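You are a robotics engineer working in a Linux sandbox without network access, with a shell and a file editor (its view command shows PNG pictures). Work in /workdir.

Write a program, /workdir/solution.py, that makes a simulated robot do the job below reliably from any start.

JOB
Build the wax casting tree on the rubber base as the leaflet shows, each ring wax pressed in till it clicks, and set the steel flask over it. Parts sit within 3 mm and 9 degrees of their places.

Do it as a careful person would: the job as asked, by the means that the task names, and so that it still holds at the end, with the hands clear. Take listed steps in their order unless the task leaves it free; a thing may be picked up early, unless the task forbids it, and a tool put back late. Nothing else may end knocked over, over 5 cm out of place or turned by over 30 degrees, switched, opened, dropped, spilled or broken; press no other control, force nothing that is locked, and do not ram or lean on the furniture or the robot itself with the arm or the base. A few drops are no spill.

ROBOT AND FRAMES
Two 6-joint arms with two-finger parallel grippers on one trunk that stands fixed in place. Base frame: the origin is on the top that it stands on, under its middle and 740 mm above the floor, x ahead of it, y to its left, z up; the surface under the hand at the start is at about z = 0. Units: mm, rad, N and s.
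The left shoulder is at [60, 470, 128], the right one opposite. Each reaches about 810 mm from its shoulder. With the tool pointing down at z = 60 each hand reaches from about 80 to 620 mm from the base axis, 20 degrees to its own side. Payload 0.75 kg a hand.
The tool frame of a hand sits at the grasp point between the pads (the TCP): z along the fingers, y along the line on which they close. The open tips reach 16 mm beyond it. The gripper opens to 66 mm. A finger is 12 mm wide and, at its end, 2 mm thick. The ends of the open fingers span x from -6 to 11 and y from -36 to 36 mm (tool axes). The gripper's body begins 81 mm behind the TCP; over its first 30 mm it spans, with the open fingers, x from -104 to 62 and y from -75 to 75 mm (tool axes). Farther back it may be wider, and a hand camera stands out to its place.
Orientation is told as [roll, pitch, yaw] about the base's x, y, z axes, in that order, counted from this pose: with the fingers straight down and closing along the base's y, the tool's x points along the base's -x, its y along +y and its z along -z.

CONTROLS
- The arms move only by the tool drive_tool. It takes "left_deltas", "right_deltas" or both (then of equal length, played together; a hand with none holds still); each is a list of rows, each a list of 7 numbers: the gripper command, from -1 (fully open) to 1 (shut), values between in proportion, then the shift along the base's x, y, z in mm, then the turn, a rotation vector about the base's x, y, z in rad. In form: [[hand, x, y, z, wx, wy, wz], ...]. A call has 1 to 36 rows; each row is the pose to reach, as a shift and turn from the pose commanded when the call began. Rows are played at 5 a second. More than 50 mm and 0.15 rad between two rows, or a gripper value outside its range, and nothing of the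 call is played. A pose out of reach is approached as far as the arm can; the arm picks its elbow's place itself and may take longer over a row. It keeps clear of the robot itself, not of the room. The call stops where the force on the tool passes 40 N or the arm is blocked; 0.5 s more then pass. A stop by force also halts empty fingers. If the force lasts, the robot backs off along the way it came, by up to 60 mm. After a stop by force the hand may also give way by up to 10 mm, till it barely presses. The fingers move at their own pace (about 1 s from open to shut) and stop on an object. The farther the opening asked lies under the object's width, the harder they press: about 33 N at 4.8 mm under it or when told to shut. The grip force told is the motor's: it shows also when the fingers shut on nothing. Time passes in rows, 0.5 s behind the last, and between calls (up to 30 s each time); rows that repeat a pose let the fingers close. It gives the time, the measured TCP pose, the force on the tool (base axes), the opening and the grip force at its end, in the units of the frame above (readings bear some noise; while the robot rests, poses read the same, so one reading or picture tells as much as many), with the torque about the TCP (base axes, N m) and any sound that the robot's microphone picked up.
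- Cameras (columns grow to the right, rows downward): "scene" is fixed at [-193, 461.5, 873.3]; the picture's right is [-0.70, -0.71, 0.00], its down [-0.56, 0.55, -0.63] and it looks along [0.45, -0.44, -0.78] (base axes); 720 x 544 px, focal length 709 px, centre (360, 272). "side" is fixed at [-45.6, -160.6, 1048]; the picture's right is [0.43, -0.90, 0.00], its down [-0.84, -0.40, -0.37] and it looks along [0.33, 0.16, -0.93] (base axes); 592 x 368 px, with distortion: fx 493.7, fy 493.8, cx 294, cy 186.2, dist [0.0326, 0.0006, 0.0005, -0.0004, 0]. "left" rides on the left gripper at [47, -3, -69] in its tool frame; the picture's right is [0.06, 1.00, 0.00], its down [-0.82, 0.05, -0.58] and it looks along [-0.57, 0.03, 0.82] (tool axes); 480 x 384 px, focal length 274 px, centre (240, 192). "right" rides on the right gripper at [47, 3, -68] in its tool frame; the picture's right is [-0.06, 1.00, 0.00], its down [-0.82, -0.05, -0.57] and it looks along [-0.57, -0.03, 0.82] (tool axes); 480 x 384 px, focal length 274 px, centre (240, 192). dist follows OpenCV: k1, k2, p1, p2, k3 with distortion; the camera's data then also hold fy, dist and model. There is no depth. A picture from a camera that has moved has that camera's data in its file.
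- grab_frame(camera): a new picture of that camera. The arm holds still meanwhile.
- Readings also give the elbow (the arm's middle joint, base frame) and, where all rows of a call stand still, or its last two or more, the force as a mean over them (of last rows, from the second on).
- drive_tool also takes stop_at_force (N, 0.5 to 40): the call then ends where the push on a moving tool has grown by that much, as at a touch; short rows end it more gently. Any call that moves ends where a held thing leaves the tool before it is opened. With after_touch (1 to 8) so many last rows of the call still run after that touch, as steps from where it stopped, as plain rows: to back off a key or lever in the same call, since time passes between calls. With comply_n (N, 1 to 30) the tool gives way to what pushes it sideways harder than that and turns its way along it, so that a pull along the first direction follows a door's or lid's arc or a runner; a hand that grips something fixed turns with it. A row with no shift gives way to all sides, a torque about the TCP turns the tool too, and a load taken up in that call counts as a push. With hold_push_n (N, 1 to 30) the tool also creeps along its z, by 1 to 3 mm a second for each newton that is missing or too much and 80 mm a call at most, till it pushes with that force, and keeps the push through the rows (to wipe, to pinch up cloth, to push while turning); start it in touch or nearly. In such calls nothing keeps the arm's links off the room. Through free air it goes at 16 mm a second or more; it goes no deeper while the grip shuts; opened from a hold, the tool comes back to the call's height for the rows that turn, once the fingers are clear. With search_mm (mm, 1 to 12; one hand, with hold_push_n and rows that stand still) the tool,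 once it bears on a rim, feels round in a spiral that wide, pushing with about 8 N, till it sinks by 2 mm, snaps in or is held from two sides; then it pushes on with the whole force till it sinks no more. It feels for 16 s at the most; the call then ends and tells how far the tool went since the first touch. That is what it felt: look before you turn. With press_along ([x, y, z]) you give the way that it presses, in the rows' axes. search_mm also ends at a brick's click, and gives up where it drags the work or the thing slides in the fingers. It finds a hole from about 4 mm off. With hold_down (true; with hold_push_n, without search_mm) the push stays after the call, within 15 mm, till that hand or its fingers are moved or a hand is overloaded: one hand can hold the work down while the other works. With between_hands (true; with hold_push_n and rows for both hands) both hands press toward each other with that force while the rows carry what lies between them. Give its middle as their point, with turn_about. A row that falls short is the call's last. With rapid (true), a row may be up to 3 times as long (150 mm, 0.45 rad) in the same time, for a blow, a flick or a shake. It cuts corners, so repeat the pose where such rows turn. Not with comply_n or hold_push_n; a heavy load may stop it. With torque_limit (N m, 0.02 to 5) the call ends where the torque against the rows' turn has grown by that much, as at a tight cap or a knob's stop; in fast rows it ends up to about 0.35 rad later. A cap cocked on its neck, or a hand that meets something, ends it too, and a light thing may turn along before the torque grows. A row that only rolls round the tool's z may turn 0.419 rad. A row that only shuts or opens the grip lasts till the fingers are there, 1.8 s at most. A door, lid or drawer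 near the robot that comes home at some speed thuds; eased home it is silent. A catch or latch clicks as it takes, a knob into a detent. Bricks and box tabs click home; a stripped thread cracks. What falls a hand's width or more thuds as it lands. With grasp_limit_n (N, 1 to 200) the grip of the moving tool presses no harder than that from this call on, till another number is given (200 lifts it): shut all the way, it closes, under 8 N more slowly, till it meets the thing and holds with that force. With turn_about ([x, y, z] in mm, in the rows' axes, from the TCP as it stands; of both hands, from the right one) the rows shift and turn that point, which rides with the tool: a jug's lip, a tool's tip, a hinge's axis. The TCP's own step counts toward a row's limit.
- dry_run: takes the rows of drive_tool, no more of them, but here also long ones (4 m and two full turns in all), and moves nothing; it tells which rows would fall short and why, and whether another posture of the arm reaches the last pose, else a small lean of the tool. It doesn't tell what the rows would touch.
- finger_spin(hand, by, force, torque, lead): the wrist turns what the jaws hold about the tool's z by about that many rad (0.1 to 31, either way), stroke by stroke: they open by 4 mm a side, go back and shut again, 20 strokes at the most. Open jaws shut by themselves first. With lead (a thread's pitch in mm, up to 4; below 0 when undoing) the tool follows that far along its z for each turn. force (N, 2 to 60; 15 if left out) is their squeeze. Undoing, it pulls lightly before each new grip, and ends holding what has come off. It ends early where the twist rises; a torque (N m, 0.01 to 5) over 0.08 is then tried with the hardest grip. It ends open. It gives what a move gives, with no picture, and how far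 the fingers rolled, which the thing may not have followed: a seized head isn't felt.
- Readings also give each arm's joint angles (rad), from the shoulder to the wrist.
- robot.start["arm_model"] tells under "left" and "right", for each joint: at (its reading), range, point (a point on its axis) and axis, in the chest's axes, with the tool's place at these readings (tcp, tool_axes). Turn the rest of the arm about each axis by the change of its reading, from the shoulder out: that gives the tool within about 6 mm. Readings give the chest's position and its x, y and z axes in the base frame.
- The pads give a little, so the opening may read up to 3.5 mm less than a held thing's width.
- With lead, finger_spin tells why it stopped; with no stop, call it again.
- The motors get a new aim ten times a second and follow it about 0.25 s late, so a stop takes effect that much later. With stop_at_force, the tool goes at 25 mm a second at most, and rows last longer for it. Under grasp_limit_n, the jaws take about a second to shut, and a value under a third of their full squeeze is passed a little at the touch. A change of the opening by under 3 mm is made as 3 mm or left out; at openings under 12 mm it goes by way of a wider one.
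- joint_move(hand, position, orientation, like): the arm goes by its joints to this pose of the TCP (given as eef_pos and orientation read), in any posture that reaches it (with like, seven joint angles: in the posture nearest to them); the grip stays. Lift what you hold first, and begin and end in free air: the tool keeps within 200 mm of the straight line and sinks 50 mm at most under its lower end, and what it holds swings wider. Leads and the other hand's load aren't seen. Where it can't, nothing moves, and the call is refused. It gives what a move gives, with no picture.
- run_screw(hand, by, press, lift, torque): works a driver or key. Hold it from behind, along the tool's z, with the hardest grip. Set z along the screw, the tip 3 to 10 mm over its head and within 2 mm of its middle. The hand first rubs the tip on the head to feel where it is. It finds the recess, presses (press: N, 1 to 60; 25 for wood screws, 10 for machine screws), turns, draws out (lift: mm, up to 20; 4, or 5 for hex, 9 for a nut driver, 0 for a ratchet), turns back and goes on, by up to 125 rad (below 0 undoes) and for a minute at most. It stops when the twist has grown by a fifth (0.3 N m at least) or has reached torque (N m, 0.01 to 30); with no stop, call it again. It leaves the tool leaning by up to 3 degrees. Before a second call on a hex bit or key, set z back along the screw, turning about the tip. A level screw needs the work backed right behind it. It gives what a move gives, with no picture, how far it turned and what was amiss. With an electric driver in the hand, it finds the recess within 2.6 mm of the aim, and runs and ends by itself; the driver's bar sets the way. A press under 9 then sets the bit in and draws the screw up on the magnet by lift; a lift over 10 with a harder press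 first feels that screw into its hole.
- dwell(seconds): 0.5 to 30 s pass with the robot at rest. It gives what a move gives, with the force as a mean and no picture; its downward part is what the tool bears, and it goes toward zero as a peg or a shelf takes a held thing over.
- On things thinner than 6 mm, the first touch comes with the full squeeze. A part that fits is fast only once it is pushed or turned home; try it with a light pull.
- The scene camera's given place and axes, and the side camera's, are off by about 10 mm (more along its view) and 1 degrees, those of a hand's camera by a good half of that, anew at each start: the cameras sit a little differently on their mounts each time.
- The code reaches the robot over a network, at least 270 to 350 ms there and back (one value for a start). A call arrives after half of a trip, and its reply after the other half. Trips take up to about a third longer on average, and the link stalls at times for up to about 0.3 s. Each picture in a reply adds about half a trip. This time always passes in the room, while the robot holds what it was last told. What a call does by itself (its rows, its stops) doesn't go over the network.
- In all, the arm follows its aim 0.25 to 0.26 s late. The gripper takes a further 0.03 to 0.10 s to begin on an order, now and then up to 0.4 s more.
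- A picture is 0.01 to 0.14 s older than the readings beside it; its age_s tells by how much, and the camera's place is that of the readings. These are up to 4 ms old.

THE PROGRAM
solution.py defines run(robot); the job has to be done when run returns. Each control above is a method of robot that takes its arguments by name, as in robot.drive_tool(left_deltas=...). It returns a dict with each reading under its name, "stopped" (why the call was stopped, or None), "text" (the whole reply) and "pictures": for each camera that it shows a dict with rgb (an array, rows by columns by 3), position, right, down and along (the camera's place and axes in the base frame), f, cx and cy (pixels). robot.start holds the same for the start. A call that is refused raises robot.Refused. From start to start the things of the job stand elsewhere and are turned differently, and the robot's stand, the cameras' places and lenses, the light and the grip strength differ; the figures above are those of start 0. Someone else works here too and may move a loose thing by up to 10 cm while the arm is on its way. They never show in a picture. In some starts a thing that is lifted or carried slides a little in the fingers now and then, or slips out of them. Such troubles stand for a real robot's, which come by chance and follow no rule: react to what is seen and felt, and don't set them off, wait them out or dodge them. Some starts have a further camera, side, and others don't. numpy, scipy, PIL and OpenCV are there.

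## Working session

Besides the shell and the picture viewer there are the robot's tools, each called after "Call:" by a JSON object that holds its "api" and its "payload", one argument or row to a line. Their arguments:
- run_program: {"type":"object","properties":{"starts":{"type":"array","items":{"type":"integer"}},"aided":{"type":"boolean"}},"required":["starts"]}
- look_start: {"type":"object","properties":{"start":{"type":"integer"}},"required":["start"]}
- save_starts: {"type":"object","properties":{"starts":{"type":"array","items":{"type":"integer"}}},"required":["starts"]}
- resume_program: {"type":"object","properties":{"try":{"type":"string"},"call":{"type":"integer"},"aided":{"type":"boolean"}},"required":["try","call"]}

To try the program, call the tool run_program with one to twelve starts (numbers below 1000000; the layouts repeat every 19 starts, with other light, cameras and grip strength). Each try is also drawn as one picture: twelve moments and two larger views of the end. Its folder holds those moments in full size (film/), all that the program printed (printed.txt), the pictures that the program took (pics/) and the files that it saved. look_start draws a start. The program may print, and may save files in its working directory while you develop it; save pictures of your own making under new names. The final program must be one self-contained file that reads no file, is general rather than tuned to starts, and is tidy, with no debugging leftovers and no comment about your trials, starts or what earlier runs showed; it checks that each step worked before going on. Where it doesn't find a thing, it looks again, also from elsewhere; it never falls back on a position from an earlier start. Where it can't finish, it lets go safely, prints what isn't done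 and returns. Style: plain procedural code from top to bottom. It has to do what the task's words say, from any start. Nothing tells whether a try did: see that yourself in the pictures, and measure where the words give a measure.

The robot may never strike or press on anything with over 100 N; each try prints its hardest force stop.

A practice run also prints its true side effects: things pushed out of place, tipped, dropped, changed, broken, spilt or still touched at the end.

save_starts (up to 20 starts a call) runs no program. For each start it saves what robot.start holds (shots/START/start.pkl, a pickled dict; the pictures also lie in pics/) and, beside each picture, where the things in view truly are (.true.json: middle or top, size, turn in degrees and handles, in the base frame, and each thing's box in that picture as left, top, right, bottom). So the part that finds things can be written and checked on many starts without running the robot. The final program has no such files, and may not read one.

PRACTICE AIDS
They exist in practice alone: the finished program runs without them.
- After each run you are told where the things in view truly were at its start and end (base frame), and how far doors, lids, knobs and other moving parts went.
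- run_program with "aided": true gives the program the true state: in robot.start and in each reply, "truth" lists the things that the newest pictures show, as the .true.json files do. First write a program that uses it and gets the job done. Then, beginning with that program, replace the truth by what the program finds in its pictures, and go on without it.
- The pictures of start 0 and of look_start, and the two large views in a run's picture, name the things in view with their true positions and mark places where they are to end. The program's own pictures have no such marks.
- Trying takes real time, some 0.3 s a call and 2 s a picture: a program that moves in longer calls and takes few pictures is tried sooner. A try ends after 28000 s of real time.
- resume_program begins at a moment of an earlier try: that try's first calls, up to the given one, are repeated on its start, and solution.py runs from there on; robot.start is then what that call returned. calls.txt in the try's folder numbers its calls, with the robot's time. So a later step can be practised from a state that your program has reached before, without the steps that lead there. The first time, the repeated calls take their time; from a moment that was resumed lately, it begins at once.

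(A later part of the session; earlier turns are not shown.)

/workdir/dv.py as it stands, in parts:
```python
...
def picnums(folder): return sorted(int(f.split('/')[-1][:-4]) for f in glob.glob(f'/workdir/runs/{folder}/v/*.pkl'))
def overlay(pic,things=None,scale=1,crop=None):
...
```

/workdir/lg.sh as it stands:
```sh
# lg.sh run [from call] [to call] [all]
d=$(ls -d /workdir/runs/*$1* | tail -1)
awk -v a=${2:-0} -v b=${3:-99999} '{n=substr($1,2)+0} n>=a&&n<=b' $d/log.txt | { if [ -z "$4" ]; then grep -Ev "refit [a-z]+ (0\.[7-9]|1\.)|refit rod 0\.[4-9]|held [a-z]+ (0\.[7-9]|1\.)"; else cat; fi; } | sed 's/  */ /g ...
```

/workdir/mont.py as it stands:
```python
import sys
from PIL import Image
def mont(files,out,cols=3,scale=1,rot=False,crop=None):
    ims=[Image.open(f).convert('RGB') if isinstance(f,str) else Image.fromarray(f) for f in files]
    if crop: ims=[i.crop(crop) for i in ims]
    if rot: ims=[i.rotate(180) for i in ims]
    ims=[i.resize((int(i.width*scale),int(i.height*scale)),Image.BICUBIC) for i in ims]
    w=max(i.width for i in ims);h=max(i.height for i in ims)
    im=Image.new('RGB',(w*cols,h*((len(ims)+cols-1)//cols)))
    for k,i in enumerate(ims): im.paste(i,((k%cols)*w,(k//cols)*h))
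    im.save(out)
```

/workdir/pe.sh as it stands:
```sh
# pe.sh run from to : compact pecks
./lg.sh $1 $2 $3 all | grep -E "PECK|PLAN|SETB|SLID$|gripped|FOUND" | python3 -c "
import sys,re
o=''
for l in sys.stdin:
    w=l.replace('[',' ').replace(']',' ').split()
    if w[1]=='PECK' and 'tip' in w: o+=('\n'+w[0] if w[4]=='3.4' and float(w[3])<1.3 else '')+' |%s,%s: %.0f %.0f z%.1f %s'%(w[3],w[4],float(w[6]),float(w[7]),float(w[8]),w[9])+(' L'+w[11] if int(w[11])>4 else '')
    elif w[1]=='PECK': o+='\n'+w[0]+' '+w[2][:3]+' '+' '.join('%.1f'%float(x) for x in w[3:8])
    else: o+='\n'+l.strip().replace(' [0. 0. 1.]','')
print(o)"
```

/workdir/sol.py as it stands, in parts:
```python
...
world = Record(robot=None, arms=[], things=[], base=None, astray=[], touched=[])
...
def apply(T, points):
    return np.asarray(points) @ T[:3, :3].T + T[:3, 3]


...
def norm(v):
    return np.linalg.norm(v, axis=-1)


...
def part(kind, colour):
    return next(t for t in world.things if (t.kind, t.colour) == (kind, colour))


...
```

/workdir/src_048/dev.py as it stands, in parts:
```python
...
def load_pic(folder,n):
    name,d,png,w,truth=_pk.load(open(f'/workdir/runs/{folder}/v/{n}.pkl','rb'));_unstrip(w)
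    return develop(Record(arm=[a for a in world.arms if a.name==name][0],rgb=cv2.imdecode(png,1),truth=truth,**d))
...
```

View /workdir/runs/048_start126/film.png

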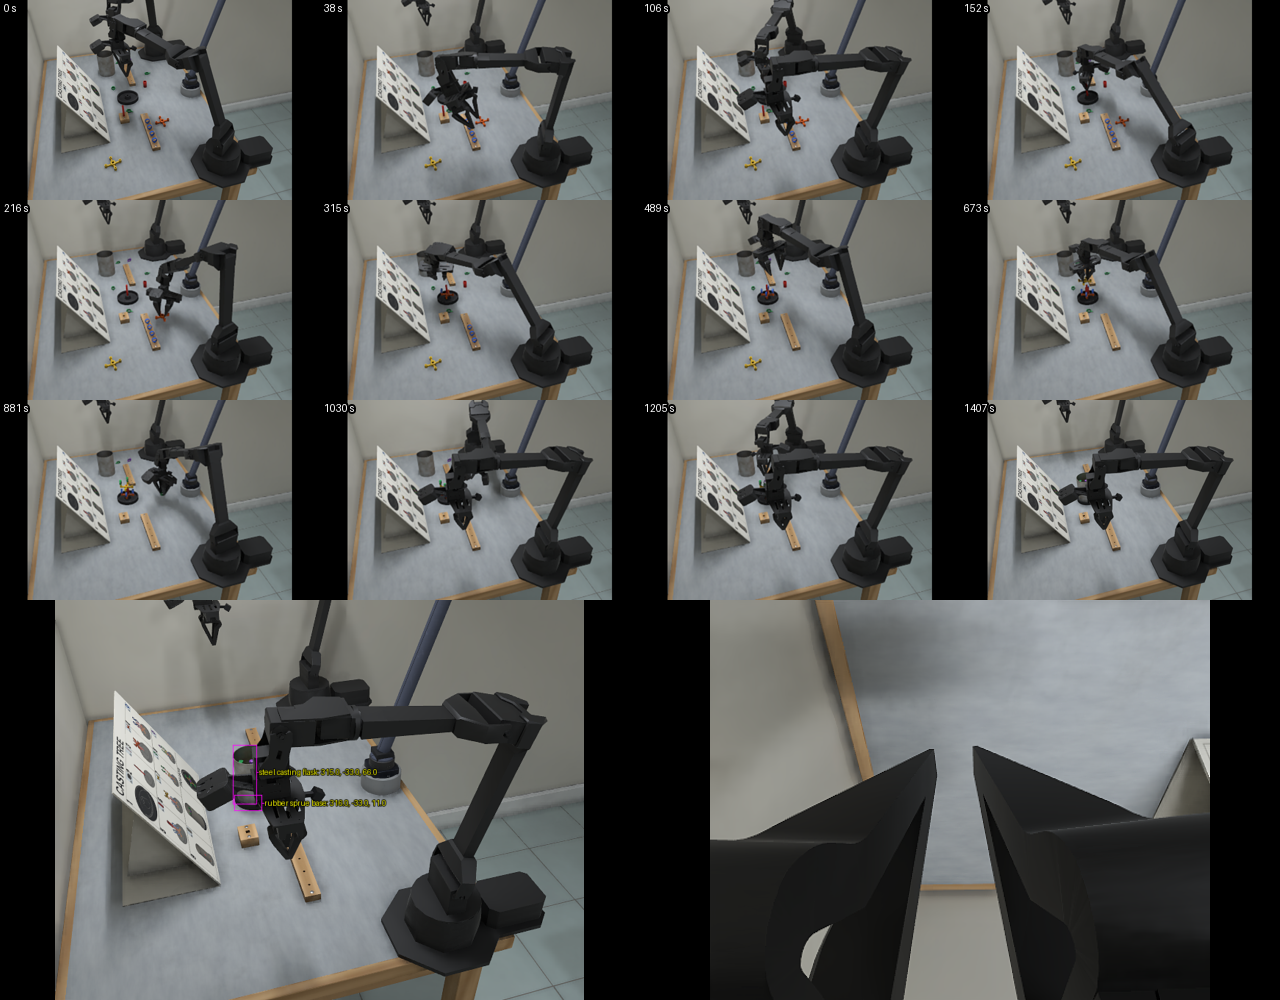

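```bash
cd /workdir; cat runs/048_start126/printed.txt | tail -30; echo ----; cat runs/048_start131/printed.txt | tail; cat z.py; ls runs/048_start131/*.pkl | sed 's/.*ck_//' | sort -n | tr '\n' ' '
```

```text
Setback: a blue ring did not click.
The tree stands in its flask.
----
Setback: the red rod does not show where it was.
The tree stands in its flask.
from dv import *
ims=[]
for a in sys.argv[1:]:
    f,n=a.split(':');n=min(picnums(f),key=lambda m:abs(m-int(n)));pic=load_pic(f,n)
    p=apply(world.base.T,[0,0,92]);r=int(32*pic.f/norm(p-pic.T[:3,3]))
    ims.append(cv2.resize(overlay(pic,[part('rod','red')],150/r,(p,r)),(300,300)))
mont(ims,'pics/m.png',5)
46.pkl 55.pkl 82.pkl 96.pkl 109.pkl 130.pkl 143.pkl 158.pkl 171.pkl 187.pkl 201.pkl 213.pkl 227.pkl 249.pkl 266.pkl 347.pkl 361.pkl 373.pkl 394.pkl 411.pkl 424.pkl 438.pkl 460.pkl 474.pkl 489.pkl 510.pkl 523.pkl 536.pkl 557.pkl 570.pkl 636.pkl 652.pkl 724.pkl 746.pkl 
```

```bash
cd /workdir && cat sh2.py; ./py - <<'E'
from dv import *
for f in ('048_start126','048_start131'):
    print(f,picnums(f)[-25:])
E
./pe.sh 048_start126 225 345 | head -40
```

```text
from dv import *
ims=[]
for f,n in [a.split(':') for a in sys.argv[3:]]:
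    f=sorted(glob.glob(f'runs/*{f}'))[-1][5:];n=min(picnums(f),key=lambda m:abs(m-int(n)));pic=load_pic(f,n)
    ims.append(overlay(pic,None,float(sys.argv[1]),(apply(pic.hand,[0,0,10]),int(sys.argv[2])) if int(sys.argv[2]) else None))
mont(ims,'pics/m.png',max(1,min(len(ims),1500//ims[0].shape[1])))
048_start126 [636, 639, 641, 643, 648, 650, 655, 657, 659, 662, 664, 666, 672, 674, 679, 681, 683, 687, 689, 693, 696, 698, 700, 707, 711]
048_start131 [672, 677, 680, 682, 684, 688, 690, 692, 697, 699, 705, 708, 710, 712, 715, 717, 720, 724, 726, 728, 730, 733, 735, 742, 746]

#227 |0.3,3.4: 0 1 z-3.0 t1 |0.3,5.4: 0 -1 z-5.4 t0
#248 SETBACK a blue ring did not click
#290 PLAN spacer right 6 None [318.18 -33.65 32.36] 17.8 [-0. 0. -1.]
#299 gripped spacer 17.9 7.4 [-0.42 -0.78 -1.41 0.36 0.03 -0.06]
#312 spa 0.2 -0.1 -2.1 -0.3 0.1
#322 spa 0.9 0.2 -5.7 0.0 -0.1
#327 PLAN runner left 9 None [318.46 -33.79 66.24] 23.4 [-0.17 -0.17 -0.97]
#339 gripped runner 22.6 29.1 [-0.52 -0.71 0.96 0.11 -0.16 0.05]
```

```bash
cd /workdir && cat src/p8.py
```

```text
# ---------------------------------------------------------------- handling

# Sideways offsets at which a tight fit is tried, one after another.
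PROBES = np.r_[0 * circle(2), .6 * circle(5)[[0, 2, 4, 1, 3]], 0 * circle(1), 1.1 * circle(7)][:, :2]


def lift(arm, height, step=6.):
    steer(arm, shift(z=height) @ arm.T, step, free=False)


def room_for_fingers(pic, way):
    """Updates what lies close to a loose thing from a picture; tells whether the grasp still has room."""
    spot = way.thing.T[:2, 3]
    for thing in all_but(way.thing):
        if thing.colour and thing.owner is None and norm(cloud_of([thing])[:, :2] - spot).min() < 45:
            refit(pic, thing, 6)
    return clearance(way.arm, way.thing.T @ way.grasp.T, way.opening, surroundings(spot, way.thing))[0] > -2


def take_hold(way):
    """Lowers the fingers around a thing, correcting by sight on the way, and closes them."""
    def hand(distance):
        return shift(*distance * way.entry) @ place(thing) @ grasp.T

    arm, thing, grasp = way.arm, way.thing, way.grasp
    top, world.touched = ((cloud_of([thing]) - hand(0)[:3, 3]) @ way.entry).max(), [thing]
    set_opening(arm, way.opening)
    visit(arm, hand(top + 32))
    for distance, slide, tolerance in ((top + 11, 25, 2), (4, 0, 1.2), (0, 0, .9)):
        pic = watch(arm, thing, slide)
        if thing.owner is None and not room_for_fingers(pic, way):
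            raise Trouble(f'the fingers have no room around the {title(thing)}')
        settle_at(arm, hand(distance), tolerance, free=distance > 0)
        if arm.force[2] > PRESSING if distance else norm(apply(inv(arm.T), hand(0)[:3, 3]) * [1, 0, 1]) > 5:
            steer(arm, hand(top + 15))
            raise Trouble(f'the fingers did not get around the {title(thing)}')
    frail = thing.kind in RINGS + ('spacer',)  # thin wax cracks in a firm or hasty grip
    for _ in range(4):
        set_opening(arm, 0, grasp_limit_n=7 if frail else 200)
        if arm.opening < grasp.width + 1:
            break
        lift(arm, .7)
    log('gripped', thing.kind, arm.opening, arm.reply[arm.name + '_finger_force'], diff(inv(arm.T) @ hand(0), np.eye(4)) * DEG)
    if not -2.5 < arm.opening - grasp.width < 1.5:
        raise Trouble(f'the fingers did not close on the {title(thing)}')
    if frail:
        set_opening(arm, 0, grasp_limit_n=12)
    thing.width = arm.opening


def pick_up(way):
    arm, thing = way.arm, way.thing
    thing.tried.append(way.grasp.T)
    take_hold(way)
    offset = diff(inv(arm.T) @ thing.T @ way.grasp.T, np.eye(4)) * [1, 0, 1, 0, 1, 0]  # the fingers centre the rest
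    thing.T = thing.gripped = nudge(np.eye(4), offset) @ inv(way.grasp.T)
    vars(thing).update(owner=arm, host=None, rest=None, clicks=0, presses=0, tried=[])
    steer(arm, shift(*32 * way.exit / way.exit[2]) @ arm.T, free=False)
    watch(arm)


def let_go(arm, thing, owner):
    """Opens the fingers as far as there is room and draws them straight up, clear of what they held."""
    points, width = surroundings(arm.T[:2, 3], thing), max(arm.opening, thing.width)
    gaps = np.array([5, 7.5, 10])
    rooms = np.minimum.accumulate([clearance(arm, arm.T, width + gap, points)[0] for gap in gaps])
    set_opening(arm, width + gaps[np.minimum(gaps / 2, rooms + 1.5).argmax()])
    put(thing, place(thing), owner)
    lift(arm, cloud_of(tree() if owner else [thing])[:, 2].max() + 18 - arm.T[2, 3], 4)


def set_down(arm, thing, T):
    """Lowers a held thing to the table in about this pose, and lets go."""
    visit(arm, shift(z=30) @ T @ inv(thing.T))
    refit_held(look(arm), thing)
    settle_at(arm, shift(z=4) @ T @ inv(thing.T), 1.5)
    steer(arm, shift(z=-1) @ T @ inv(thing.T), 3, free=False)
    let_go(arm, thing, None)
    thing.T = T
    come_to_rest(thing)
    if not thing.rest:
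        search(thing)


def get_rid_of(arm, thing):
    """Sets a held thing down on a free spot, as near to a good resting pose as the hand can turn it."""
    lies, best = np.array([lie for _, lie in good_rests(thing.kind)]), (np.inf, None)
    turns = [turn(z=yaw) @ lie for lie in lies for yaw in ROUND]
    turns += [grasp.T @ turn(x=aside) @ thing.T for aside in (0, .3, -.3, .7, -.7)
              for grasp in fan(shift(), ROUND, np.linspace(-1.1, 1.1, 23), 0)]
    turns = sorted(((50 * norm(lies[:, 2, :3] - T[2, :3]).min(), T) for T in turns), key=first)
    for rank, spot in enumerate(free_spots(thing, arm.T)[::3]):
        points = surroundings(spot, thing)
        for price, T in turns:
            if price + rank / 2 + 6 > best[0]:
                break
            body = apply(T, thing.shape.cloud)
            T = shift(*spot - body.mean(0)[:2], .5 - body[:, 2].min()) @ T
            cost = pose_cost(arm, T @ inv(thing.T), arm.opening + 12, points, 35, .8)
            best = min(best, (price + rank / 2 + cost, T), key=first)
    if best[0] == np.inf:
        raise Trouble(f'there is no room to set the {title(thing)} down')
    set_down(arm, thing, best[1])


def home(parent, seat):
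    """Where a part belongs. Rings follow their runner's hub, but not the slack in its turn."""
    if parent.kind == 'runner':
        return pose(world.base.T[:3, :3], place(parent)[:3, 3]) @ seat
    return world.base.T @ (seat if parent is world.base else parent.seat @ seat)


def mouth(kind, parent, seat):
    """The thing that a part goes into or over, and the part's pose when it just begins to."""
    if kind in ('runner', 'spacer'):
        rod = next(t for t in tree() if t.kind == 'rod')
        return rod, upright(place(rod) @ shift(z=76))
    entry = place(parent) @ seat @ shift(z=dict(rod=16, flask=10.5).get(kind, STEM_TIP - COLLAR))
    return parent, pose(upright(world.base.T @ seat)[:3, :3], entry[:3, 3])


def stops(kind):
    """The heights above the mouth at which the hand stops to look."""
    return (118, 102, 80, 40, 12) if kind == 'flask' else (26, 12)


def fit_seat(arm, thing, parent, seat, rise=0.):
    """The seat for a held part; for a ring, turned as far as the hand needs room.

    Before the approach, which begins higher by rise, the part's pose comes to count from its like side that suits best.
    """
    points = surroundings(world.base.T[:2, 3], thing)
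    limit = (PI / 2 if rise else .2) * (thing.kind in RINGS)
    cost, S, swivel = min(((swivel_cost(thing, a) + 30 * slack + pose_cost(
        arm, home(parent, seat) @ turn(z=a) @ inv(thing.T @ S), arm.opening, points, rise, slack), S, a)
        for slack in (0, 1) for S in SYMMETRIES[thing.kind][:None if rise else 1]
        for a in np.linspace(-limit, limit, 2 * round(25 * limit) + 1)), key=first)
    if cost == np.inf:
        raise Trouble(f'the {title(thing)} cannot be mounted the way that it is held')
    thing.T, thing.gripped = thing.T @ S, thing.gripped @ S
    if cost > 30 or swivel: log('SEAT', f'{cost:.0f} {swivel:.2f}')
    return seat @ turn(z=swivel)


def peek(pic, guide, over):
    """Looks at what a part goes into, from the nearest pose at which the fingers and their load leave it in sight."""
    def merit(hand):
        eye = amended(pic, T=hand @ arm.camera)
        shown = sample(clear, project(eye, marks)[None], cv2.INTER_NEAREST).mean()
        return min(shown, enough) - .002 * norm(hand[:3, 3] - over[:3, 3])

    arm, clear, points = pic.arm, free_sight(pic), obstacles(pic.arm)
    kind, near = load(arm)[0].kind, cKDTree(points)
    if guide.kind == 'rod':
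        marks, enough = apply(place(guide), (5.5 if kind in RINGS else 7) * circle(12) + 76 * UP), 1
    elif kind == 'rod':
        marks, enough = apply(guide.T, 8 * circle(12) + 22 * UP), 1
    else:
        marks, enough = cloud_of([guide]), .35 * (kind in RINGS)
    views = [shift(x, y, z) @ over for x, y in grid(-27, 27, -27, 27, 1.5) for z in (0, 18)]
    view = next(T for T in sorted(views, key=merit, reverse=True)
                if apart(T, over) < 1 or route_room(arm, [T], points, near)[0] > 3)
    settle_at(arm, view, 2.5)
    pic = watch(arm, guide, 12)
    if kind == 'rod':
        find_hole(pic)
    log('PEEK', diff(view, over)[:3])
    if apart(view, over) > 3:
        steer(arm, shift(z=-4) @ over)
    return pic


def sink(arm, goal):
    """Lowers the hand gently; tells whether it got as deep as the goal."""
    for _ in range(2):
        steer(arm, goal, 2.2, free=False)
        if arm.T[2, 3] < goal[2, 3] + 1.3:
            return True
    return False


def ease_down(arm, goal):
    """Lowers the hand by millimetres to the goal, or till what it holds bears on its seat, too lightly to click."""
    for z in np.arange(arm.T[2, 3] - goal[2, 3] - 1, -3, -1):
        log('EASE', f'{z:.1f}', diff(arm.T, goal)[:3], arm.force)
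        if not 0 < arm.T[2, 3] - goal[2, 3] < z + 3.6 or arm.force[2] > 8:
            break
        steer(arm, shift(z=z) @ goal, free=False)


def feel_in(arm, thing, guide, entry, start):
    """Lowers a part from the hand's pose start into or over something firm; tells whether it went on."""
    ring = thing.kind in RINGS
    settle_at(arm, shift(z=3.5) @ start, .7, 4)
    if sink(arm, shift(z=-3.5) @ start):
        if ring:
            ease_down(arm, shift(z=-7) @ start)
        else:
            sink(arm, shift(z=-6.3) @ start)
    watch(arm, None if guide.kind == 'rod' else guide)
    offset = diff(place(thing), entry())
    log('PECK', thing.kind, offset * DEG, arm.force)
    return offset[2] < (-5.2 if ring else -4.7) and norm(offset[:2]) < 2.7 and norm(offset[3:5]) < .12


def feel_socket(arm, ring, runner, seat, start):
    """Lowers a ring's stem into a runner's socket; tells whether it went in.

    The stem, half hidden by the band, seems to lie a little beyond where it is.
    A runner is loose on the rod: a stem that jams tips it, and slips in when it is drawn toward the hub.
    """
    sight = (place(ring) - arm.T @ arm.camera)[:3, 3] * [1, 1, 0]
    beyond = sight / norm(sight) * (1.3 if ring.width > 15 else .4)
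    inward = -world.base.T[:3, :2] @ seat[:2, 3] / BRANCH
    draw, depth = .3, 3.4
    settle_at(arm, shift(*beyond + draw * inward + 3.5 * UP) @ start, .9, 4)
    while draw < 3 and depth < 8:
        steer(arm, shift(*beyond + draw * inward - depth * UP) @ start, 2.2, free=False)
        watch(arm, runner)
        tip = apply(inv(place(runner)), apply(place(ring), -STEM_TIP * UP) - beyond) - seat[:3, 3] + COLLAR * UP
        tipped = -place(runner)[:3, 2] @ inward
        log('PECK', ring.kind, f'{draw:.1f} {depth:.1f} tip', tip, f't{tipped * 57:.0f} lean {57 * norm(place(ring)[:2, 2]):.0f}', np.r_[diff(arm.T, start)[:3] @ inward, diff(arm.T, start)[2]])
        if norm(tip[:2]) > 4 or norm(place(ring)[:2, 2]) > .17 or tipped > .065 and tip[2] > -1.3:
            break
        if tipped > .065:
            draw, depth = draw + 1, min(depth, 4.8)
        elif tip[2] < (-3 if depth > 6.4 else -4.2):
            return True
        else:
            depth += min(5.3 + tip[2], 2)
    return False


def let_down(arm, thing, goal):
    """Slides a part that has gone on down to its seat."""
    for _ in range(6):
        height = place(thing)[2, 3] - goal[2, 3]
        if height < 1 or thing.kind in RINGS:
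            break
        steer(arm, shift(z=max(height - 20, -2)) @ goal @ inv(thing.T), 3, free=False)
        log('SLIDE', thing.kind, diff(place(thing), goal) * DEG, arm.force)


def insert(arm, thing, parent, seat):
    """Lines a held part up over its place, feels it in with light touches, lets it down and lets go."""
    def entry():
        return mouth(thing.kind, parent, seat)[1]

    def hand(height, probe=(0, 0)):
        return shift(*probe, height) @ entry() @ inv(thing.T)

    guide, heights = mouth(thing.kind, parent, seat)[0], stops(thing.kind)
    seat = fit_seat(arm, thing, parent, seat, entry()[2, 3] + heights[0] - home(parent, seat)[2, 3])
    visit(arm, hand(heights[0] + 4))
    pic = watch(arm, world.base if guide.kind == 'rod' else guide, 25)
    for height in heights[1:-1]:
        settle_at(arm, hand(height), 1.5)
        watch(arm, guide)
    for probe in PROBES:
        seat = fit_seat(arm, thing, parent, seat)
        pic = peek(pic, guide, hand(heights[-1]))
        seat = fit_seat(arm, thing, parent, seat)
        if guide.kind == 'runner':
            if feel_socket(arm, thing, guide, seat, hand(0, 1.6 * probe)):
                break
        elif feel_in(arm, thing, guide, entry, hand(0, probe)):
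            let_down(arm, thing, home(parent, seat))
            break
        lift(arm, 10)
    else:
        raise Trouble(f'the {title(thing)} does not go in')
    thing.host, thing.seat = parent, shift(*seat[:3, 3])
    let_go(arm, thing, parent)
    thing.T = thing.seat @ turn(z=yaw_of(thing.T))
    watch(arm, thing, 12)


def straighten(ring):
    """Takes a mounted ring from above and sets it, with what it is fixed to, square with the base."""
    way, S, remainder = plan_twist(ring, home(ring.owner, ring.seat))
    take_hold(way)
    ring.T, height = ring.T @ S, way.arm.T[2, 3] - .5
    for _ in range(3):
        watch(way.arm, ring)
        error = diff(home(ring.owner, ring.seat) @ turn(z=-remainder), place(ring)) * [1, 1, 0, 0, 0, 1]
        log('STRAIGHTEN', error * DEG)
        if norm(error * [1, 1, 0, 0, 0, 30]) < 1:
            break
        grip, error[2] = inv(place(ring)) @ way.arm.T, height - way.arm.T[2, 3]
        steer(way.arm, nudge(place(ring), error) @ grip, 2, free=False)
        ring.T = ring.seat @ turn(z=yaw_of(inv(place(ring.owner)) @ way.arm.T @ inv(grip)))
    let_go(way.arm, ring, ring.owner)


def askew(ring):
    error = diff(place(ring), home(ring.owner, ring.seat))
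    log('ASKEW?', ring.kind, error * DEG, np.degrees(yaw_of(ring.T)))
    return norm(error[:2]) > 1.8 or ring.clicks < 1 and abs(ring.T[1, 0]) > .06


def hover_over(rings):
    """Brings a fingertip over each of two opposite rings, or both over one; gives the arm and its pose on the tops."""
    x, y = rings[0].seat[:2, 3]
    opening, yaws = (2 * BRANCH - 1.5, np.arctan2(y, x) + ROUND[3::6]) if len(rings) > 1 else (3, ROUND[::3])
    top = shift(*np.mean([apply(place(r), r.shape.cloud.max(0) * UP) for r in rings], 0)) @ turn(z=yaw_of(world.base.T))
    points = surroundings(top[:2, 3], *rings)
    cost, arm, G = min(((pose_cost(arm, top @ G, opening, points, 45) + .003 * apart(arm.T, top), arm, G)
                        for arm in world.arms for yaw in yaws for tilt in TILTS
                        for G in [turn(z=yaw) @ turn(y=tilt) @ DOWN @ shift(x=4.9 * np.sign(tilt))]),
                       key=lambda way: way[0])
    if cost == np.inf:
        raise Trouble('neither arm can press the rings in')
    visit(arm, shift(z=max(100 - top[2, 3], 25)) @ top @ G)
    set_opening(arm, opening)
    return arm, G


def ring_tops(arm, rings, slide=0):
    """Looks at the rings; gives the pose midway between their tops."""
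    pic = watch(arm, rings[0], slide)
    if not refit(pic, rings[-1]):
        watch(arm, rings[-1], slide)
    tops = [apply(place(ring), ring.shape.cloud.max(0) * UP) for ring in rings]
    return shift(*np.mean(tops, 0)) @ turn(z=yaw_of(place(rings[0].owner)))


def clicks_due(rings):
    return int(sum(1 - ring.clicks for ring in rings))


def bear_down(arm, rings):
    """Pushes straight down, harder step by step, till the rings click; gives up if the tree begins to lean."""
    touch, q, attempt = arm.T, joints(arm, arm.aim), rings[0].presses
    for _ in range(22):
        drift = diff(touch, arm.T) * [1, 1, 0, 1, 1, 1]
        log('PRESS', diff(arm.T, touch) * DEG, arm.force, arm.reply.get('heard'))
        if not clicks_due(rings) or arm.force[2] > 12 + 10 * len(rings) + attempt or norm(drift[:2]) > 1.6 + .7 * attempt:
            break
        q = q + .6 * (joints_for(arm, nudge(arm.T, drift)) - joints_for(arm, arm.T))
        q = q - jacobian(arm, q, arm.T[:3, 3])[2] * (3 if arm.force[2] < 30 else 2) / STIFFNESS
        move(arm, [q] * 3)
    move(arm, [aim_for(arm, shift(z=1) @ arm.T)], 3)


def press(rings):
    """Presses rings in till they click. Opposite rings are pressed together, as one alone would tip the runner."""
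    if all(ring.clicks == 1 or ring.presses > 4 for ring in rings):
        return
    for attempt in range(7):
        arm, G = hover_over(rings)
        top = ring_tops(arm, rings, 25)
        crooked = sorted(filter(askew, rings), key=lambda ring: -abs(ring.T[1, 0]))
        if not crooked or attempt > 2 and abs(crooked[0].T[1, 0]) < .1 or attempt == 6:
            break
        straighten(crooked[0])
    steer(arm, shift(z=9) @ top @ G)
    top = ring_tops(arm, rings)
    settle_at(arm, shift(z=3.5) @ top @ G, .8, 4)
    world.touched = [ring for ring in rings if ring.clicks < 1]
    for ring in rings:
        ring.presses += 1
    steer(arm, shift(z=-2) @ top @ G, 2.5, free=False)
    bear_down(arm, rings)
    lift(arm, max(100 - top[2, 3], 25))
    if clicks_due(rings):
        raise Trouble(f'a {title(rings[0])} did not click')
    for ring in rings:
        ring.clicks = 1
    ring_tops(arm, rings, 12)
    if askew(rings[0]):
        straighten(rings[0])


# ---------------------------------------------------------------- the job

def mount(kind, colour, parent, seat):
    """Fetches a part, by way of a spot on the table if need be, and puts it in its seat."""
    if any(t.kind == kind and np.array_equal(t.seat[:, 3], seat[:, 3]) for t in load(parent)):
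        return
    for _ in range(6):
        for arm in world.arms:
            for thing in load(arm)[:1]:
                if (thing.kind, thing.colour) == (kind, colour):
                    insert(arm, thing, parent, seat)
                    checkpoint('mounted')
                    return
                get_rid_of(arm, thing)
        rise = mouth(kind, parent, seat)[1][2, 3] + stops(kind)[0] - home(parent, seat)[2, 3]
        plan = plan_step(loose(kind, colour), home(parent, seat), rise)
        log('PLAN', kind, plan.arm.name, f'{plan.cost:.0f}', plan.rest, plan.goal is not None and plan.goal[:3, 3], plan.grasp.width, plan.grasp.T[:3, 2], plan.exit)
        pick_up(plan)
        checkpoint('picked')
        if plan.rest:
            set_down(plan.arm, plan.thing, plan.goal)
        elif plan.goal is None:
            get_rid_of(plan.arm, plan.thing)
    raise Trouble(f'no good grip was found on the {colour} part')


def study_base():
    """Finds how the square hole in the base is turned, and from which side the tree is best built."""
    for arm, view in views_around(apply(world.base.T, 22 * UP), 3):
        visit(arm, view)
        if find_hole(watch(arm, world.base, 25)):
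            return choose_front()
    raise Trouble('the hole in the base does not show')


def check_tree():
    """Looks the tree over from three sides: every ring has to show in its seat, and the top has to stand square."""
    seen = [t for pic in pictures_from(views_around(apply(world.base.T, 70 * UP), 3)) for t in pic.shown]
    unseen = [t for t in all_but(*seen) if t.kind in RINGS and t.owner]
    if unseen:
        mark_astray(*unseen)
        raise Trouble(f'a {title(unseen[0])} does not show in its seat')
    crooked = [ring for ring in load(part('runner', 'yellow')) if askew(ring)]
    if len(crooked) > 1:
        straighten(crooked[0])


def build_tree():
    """Does those of the leaflet's steps that are not yet done, in their order."""
    base, rod = world.base, part('rod', 'red')
    if not load(base) and not rod.owner:
        study_base()
    mount('rod', 'red', base, shift(z=6))
    for colour, ring_colour, height in (('orange', 'blue', 22), ('yellow', 'green', 68)):
        if colour == 'yellow':
            mount('spacer', 'red', rod, shift(z=28))
        mount('runner', colour, base, shift(z=height))
        runner = part('runner', colour)
        for socket in SOCKETS:
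            mount(ring_colour, ring_colour, runner, shift(*socket, 12 + COLLAR))
        for axis in (0, 1):
            press([ring for ring in load(runner) if ring.seat[axis, 3]])
    mount('purple', 'purple', rod, shift(z=76 + COLLAR) @ QUARTERS[1])  # crosswise, the fingers have room
    press([part('purple', 'purple')])
    if part('flask', 'steel').owner is None:
        check_tree()
    mount('flask', 'steel', base, shift(z=6))


def free_hands():
    """Notes what has left the fingers, lets go of what they hold in vain, and draws the hands up."""
    for arm in world.arms:
        for thing in load(arm)[:1]:
            if arm.opening < max(thing.width - 3, 1.2) or 'left the tool' in str(arm.reply['stopped']):
                put(thing, place(thing), None)
                mark_astray(thing)
        if not load(arm) and arm.grip > .99:
            set_opening(arm, arm.opening + 12)
        if arm.T[2, 3] < 130:
            lift(arm, 30)


def recover(after_setback):
    """Finds again whatever has gone astray; if nothing has, a held part is set down to be taken anew."""
    work = min((arm.T for arm in world.arms), key=lambda T: T[2, 3])
    free_hands()
    if after_setback and not world.astray:
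        for arm in filter(load, world.arms):
            get_rid_of(arm, load(arm)[0])
        check_surroundings(work)
    while world.astray:
        search(world.astray[0])
        del world.astray[0]


def progress():
    return sum(t.clicks + (t.seat is not None) for t in world.things)


def clear_hands():
    for arm in world.arms * 2:
        try:
            free_hands()
            for thing in load(arm)[:1]:
                get_rid_of(arm, thing)
            park(arm)
        except Trouble as trouble:
            print(f'Setback: {trouble}.')


def run(robot):
    world.robot = robot
    world.arms = [new_arm(name, robot.start) for name in ('left', 'right')]
    setbacks = []
    while len(setbacks) < 40 and setbacks.count(progress()) < 8:
        try:
            if world.base is None:
                survey()
            recover(bool(setbacks))
            build_tree()
            break
        except (Trouble, ValueError) as trouble:
            print(f'Setback: {trouble}.')
            log('SETBACK', trouble, '' if isinstance(trouble, Trouble) else __import__('traceback').format_exc())
            checkpoint('setback')
            setbacks.append(progress())
    clear_hands()
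    seated = [(t.kind, t.colour) for t in (tree() if world.base else []) if t.clicks == 1 or t.kind not in RINGS]
    undone = [f'{count - seated.count(key)} {title(new_thing(*key, None))}'
              for key, count in WANTED.items() if seated.count(key) < count]
    print(f'Not done; still to be seated: {", ".join(undone)}.' if undone else 'The tree stands in its flask.')
```

```bash
cd /workdir && ./py - <<'E'
from dv import *
ims=[]
for f,ns in (('048_start126',(657,664,666,672,674)),('048_start131',(690,697,699,705,708))):
  for n in ns:
    n=min(picnums(f),key=lambda m:abs(m-int(n)));pic=load_pic(f,n)
    p=apply(world.base.T,[0,0,60]);r=int(62*pic.f/norm(p-pic.T[:3,3]))
    try: ims.append(cv2.resize(overlay(pic,[part('rod','red')],150/r,(p,r)),(300,300)))
    except Exception as e: print(e); ims.append(np.zeros((300,300,3),np.uint8))
mont(ims,'pics/m.png',5)
E
./lg.sh 048_start126 640 690 | cut -c1-160 | head -40
```

```text
#646 gripped purple 13.1 8.0 [1.45 -0.37 0.51 0.08 0.38 -0. ]
#648 STRAIGHTEN [-0.63 -0.51 0. -0. -0. -2.22]
#650 STRAIGHTEN [-0.15 -0.01 0. -0. -0. -0.44]
#655 refit runner 0.64 177 [0.44 0.36 0.85 -1.8 -5.05 -5.77] [0.95 -1.6 -4.68 -5.77]
#655 refit blue 0.40 122 [1.82 -0.84 -0.04 0.72 1.76 2.76] [0.04 0.34 0.91 2.76]
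#655 refit blue 0.69 78 [0.9 -0.45 0.06 0.27 1.21 1.73] [0.09 0.56 1.01 1.76]
#655 refit spacer 0.14 40 [-0.15 -0.11 -0.05 0.55 -0.49 -0.01] [-0.01 0.04 -0.1 -0. ]
#657 refit blue 0.45 19 [-0.99 0.92 0.24 -0.97 -2.08 -0.08] [0.04 0.01 0. -0.07]
#657 refit spacer 0.63 71 [-0.09 -0.46 -0.06 2.01 -1.01 -0.01] [-0.01 1.5 -0.63 -0. ]
#659 ASKEW? green [2.18 -1.01 -0.53 -0.46 -1.21 -4. ] 0.025975779515711683
#659 ASKEW? green [-1.1 0.11 -0.73 -1.22 -0.95 -2.81] 1.2110887676607012
#659 ASKEW? green [-0.98 -1.34 -0.36 -0.14 -0.66 -5.27] -1.2460171750255753
#659 ASKEW? green [1.48 1.44 -0.68 -0.82 -0.75 -4.71] -0.6838940214307587
#670 gripped green 9.3 8.1 [0.67 0.39 2.61 -0.02 0.1 -0.16]
#672 STRAIGHTEN [-2.21 0.82 0. -0. -0. 3.37]
#674 STRAIGHTEN [-0.6 0.41 0. 0. -0. -0.13]
#676 PLAN flask right 5 None [318.72 -33.24 4.44] 2.7 [0. -0. -1.] [0. 0. 1.]
#685 gripped flask 2.7 28.5 [0.53 0.07 -0.08 -0.07 0.18 -0. ]
#687 CHECKPOINT picked real 1545s sim 1363s
```

View /workdir/pics/m.png

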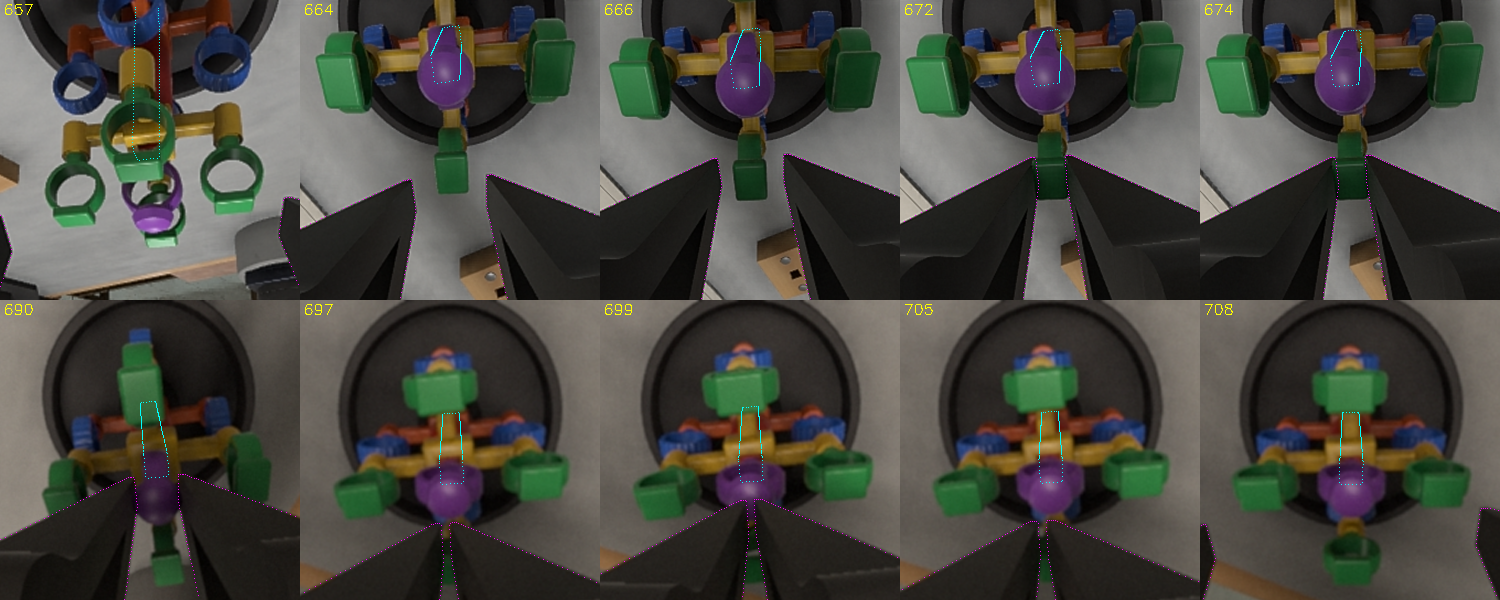

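```bash
cd /workdir && ./py sh2.py 1 0 048_start126:711 048_start131:746 048_start136:9999 048_start118:9999 048_start119:9999 048_start130:9999
```

```text
(no output)
```

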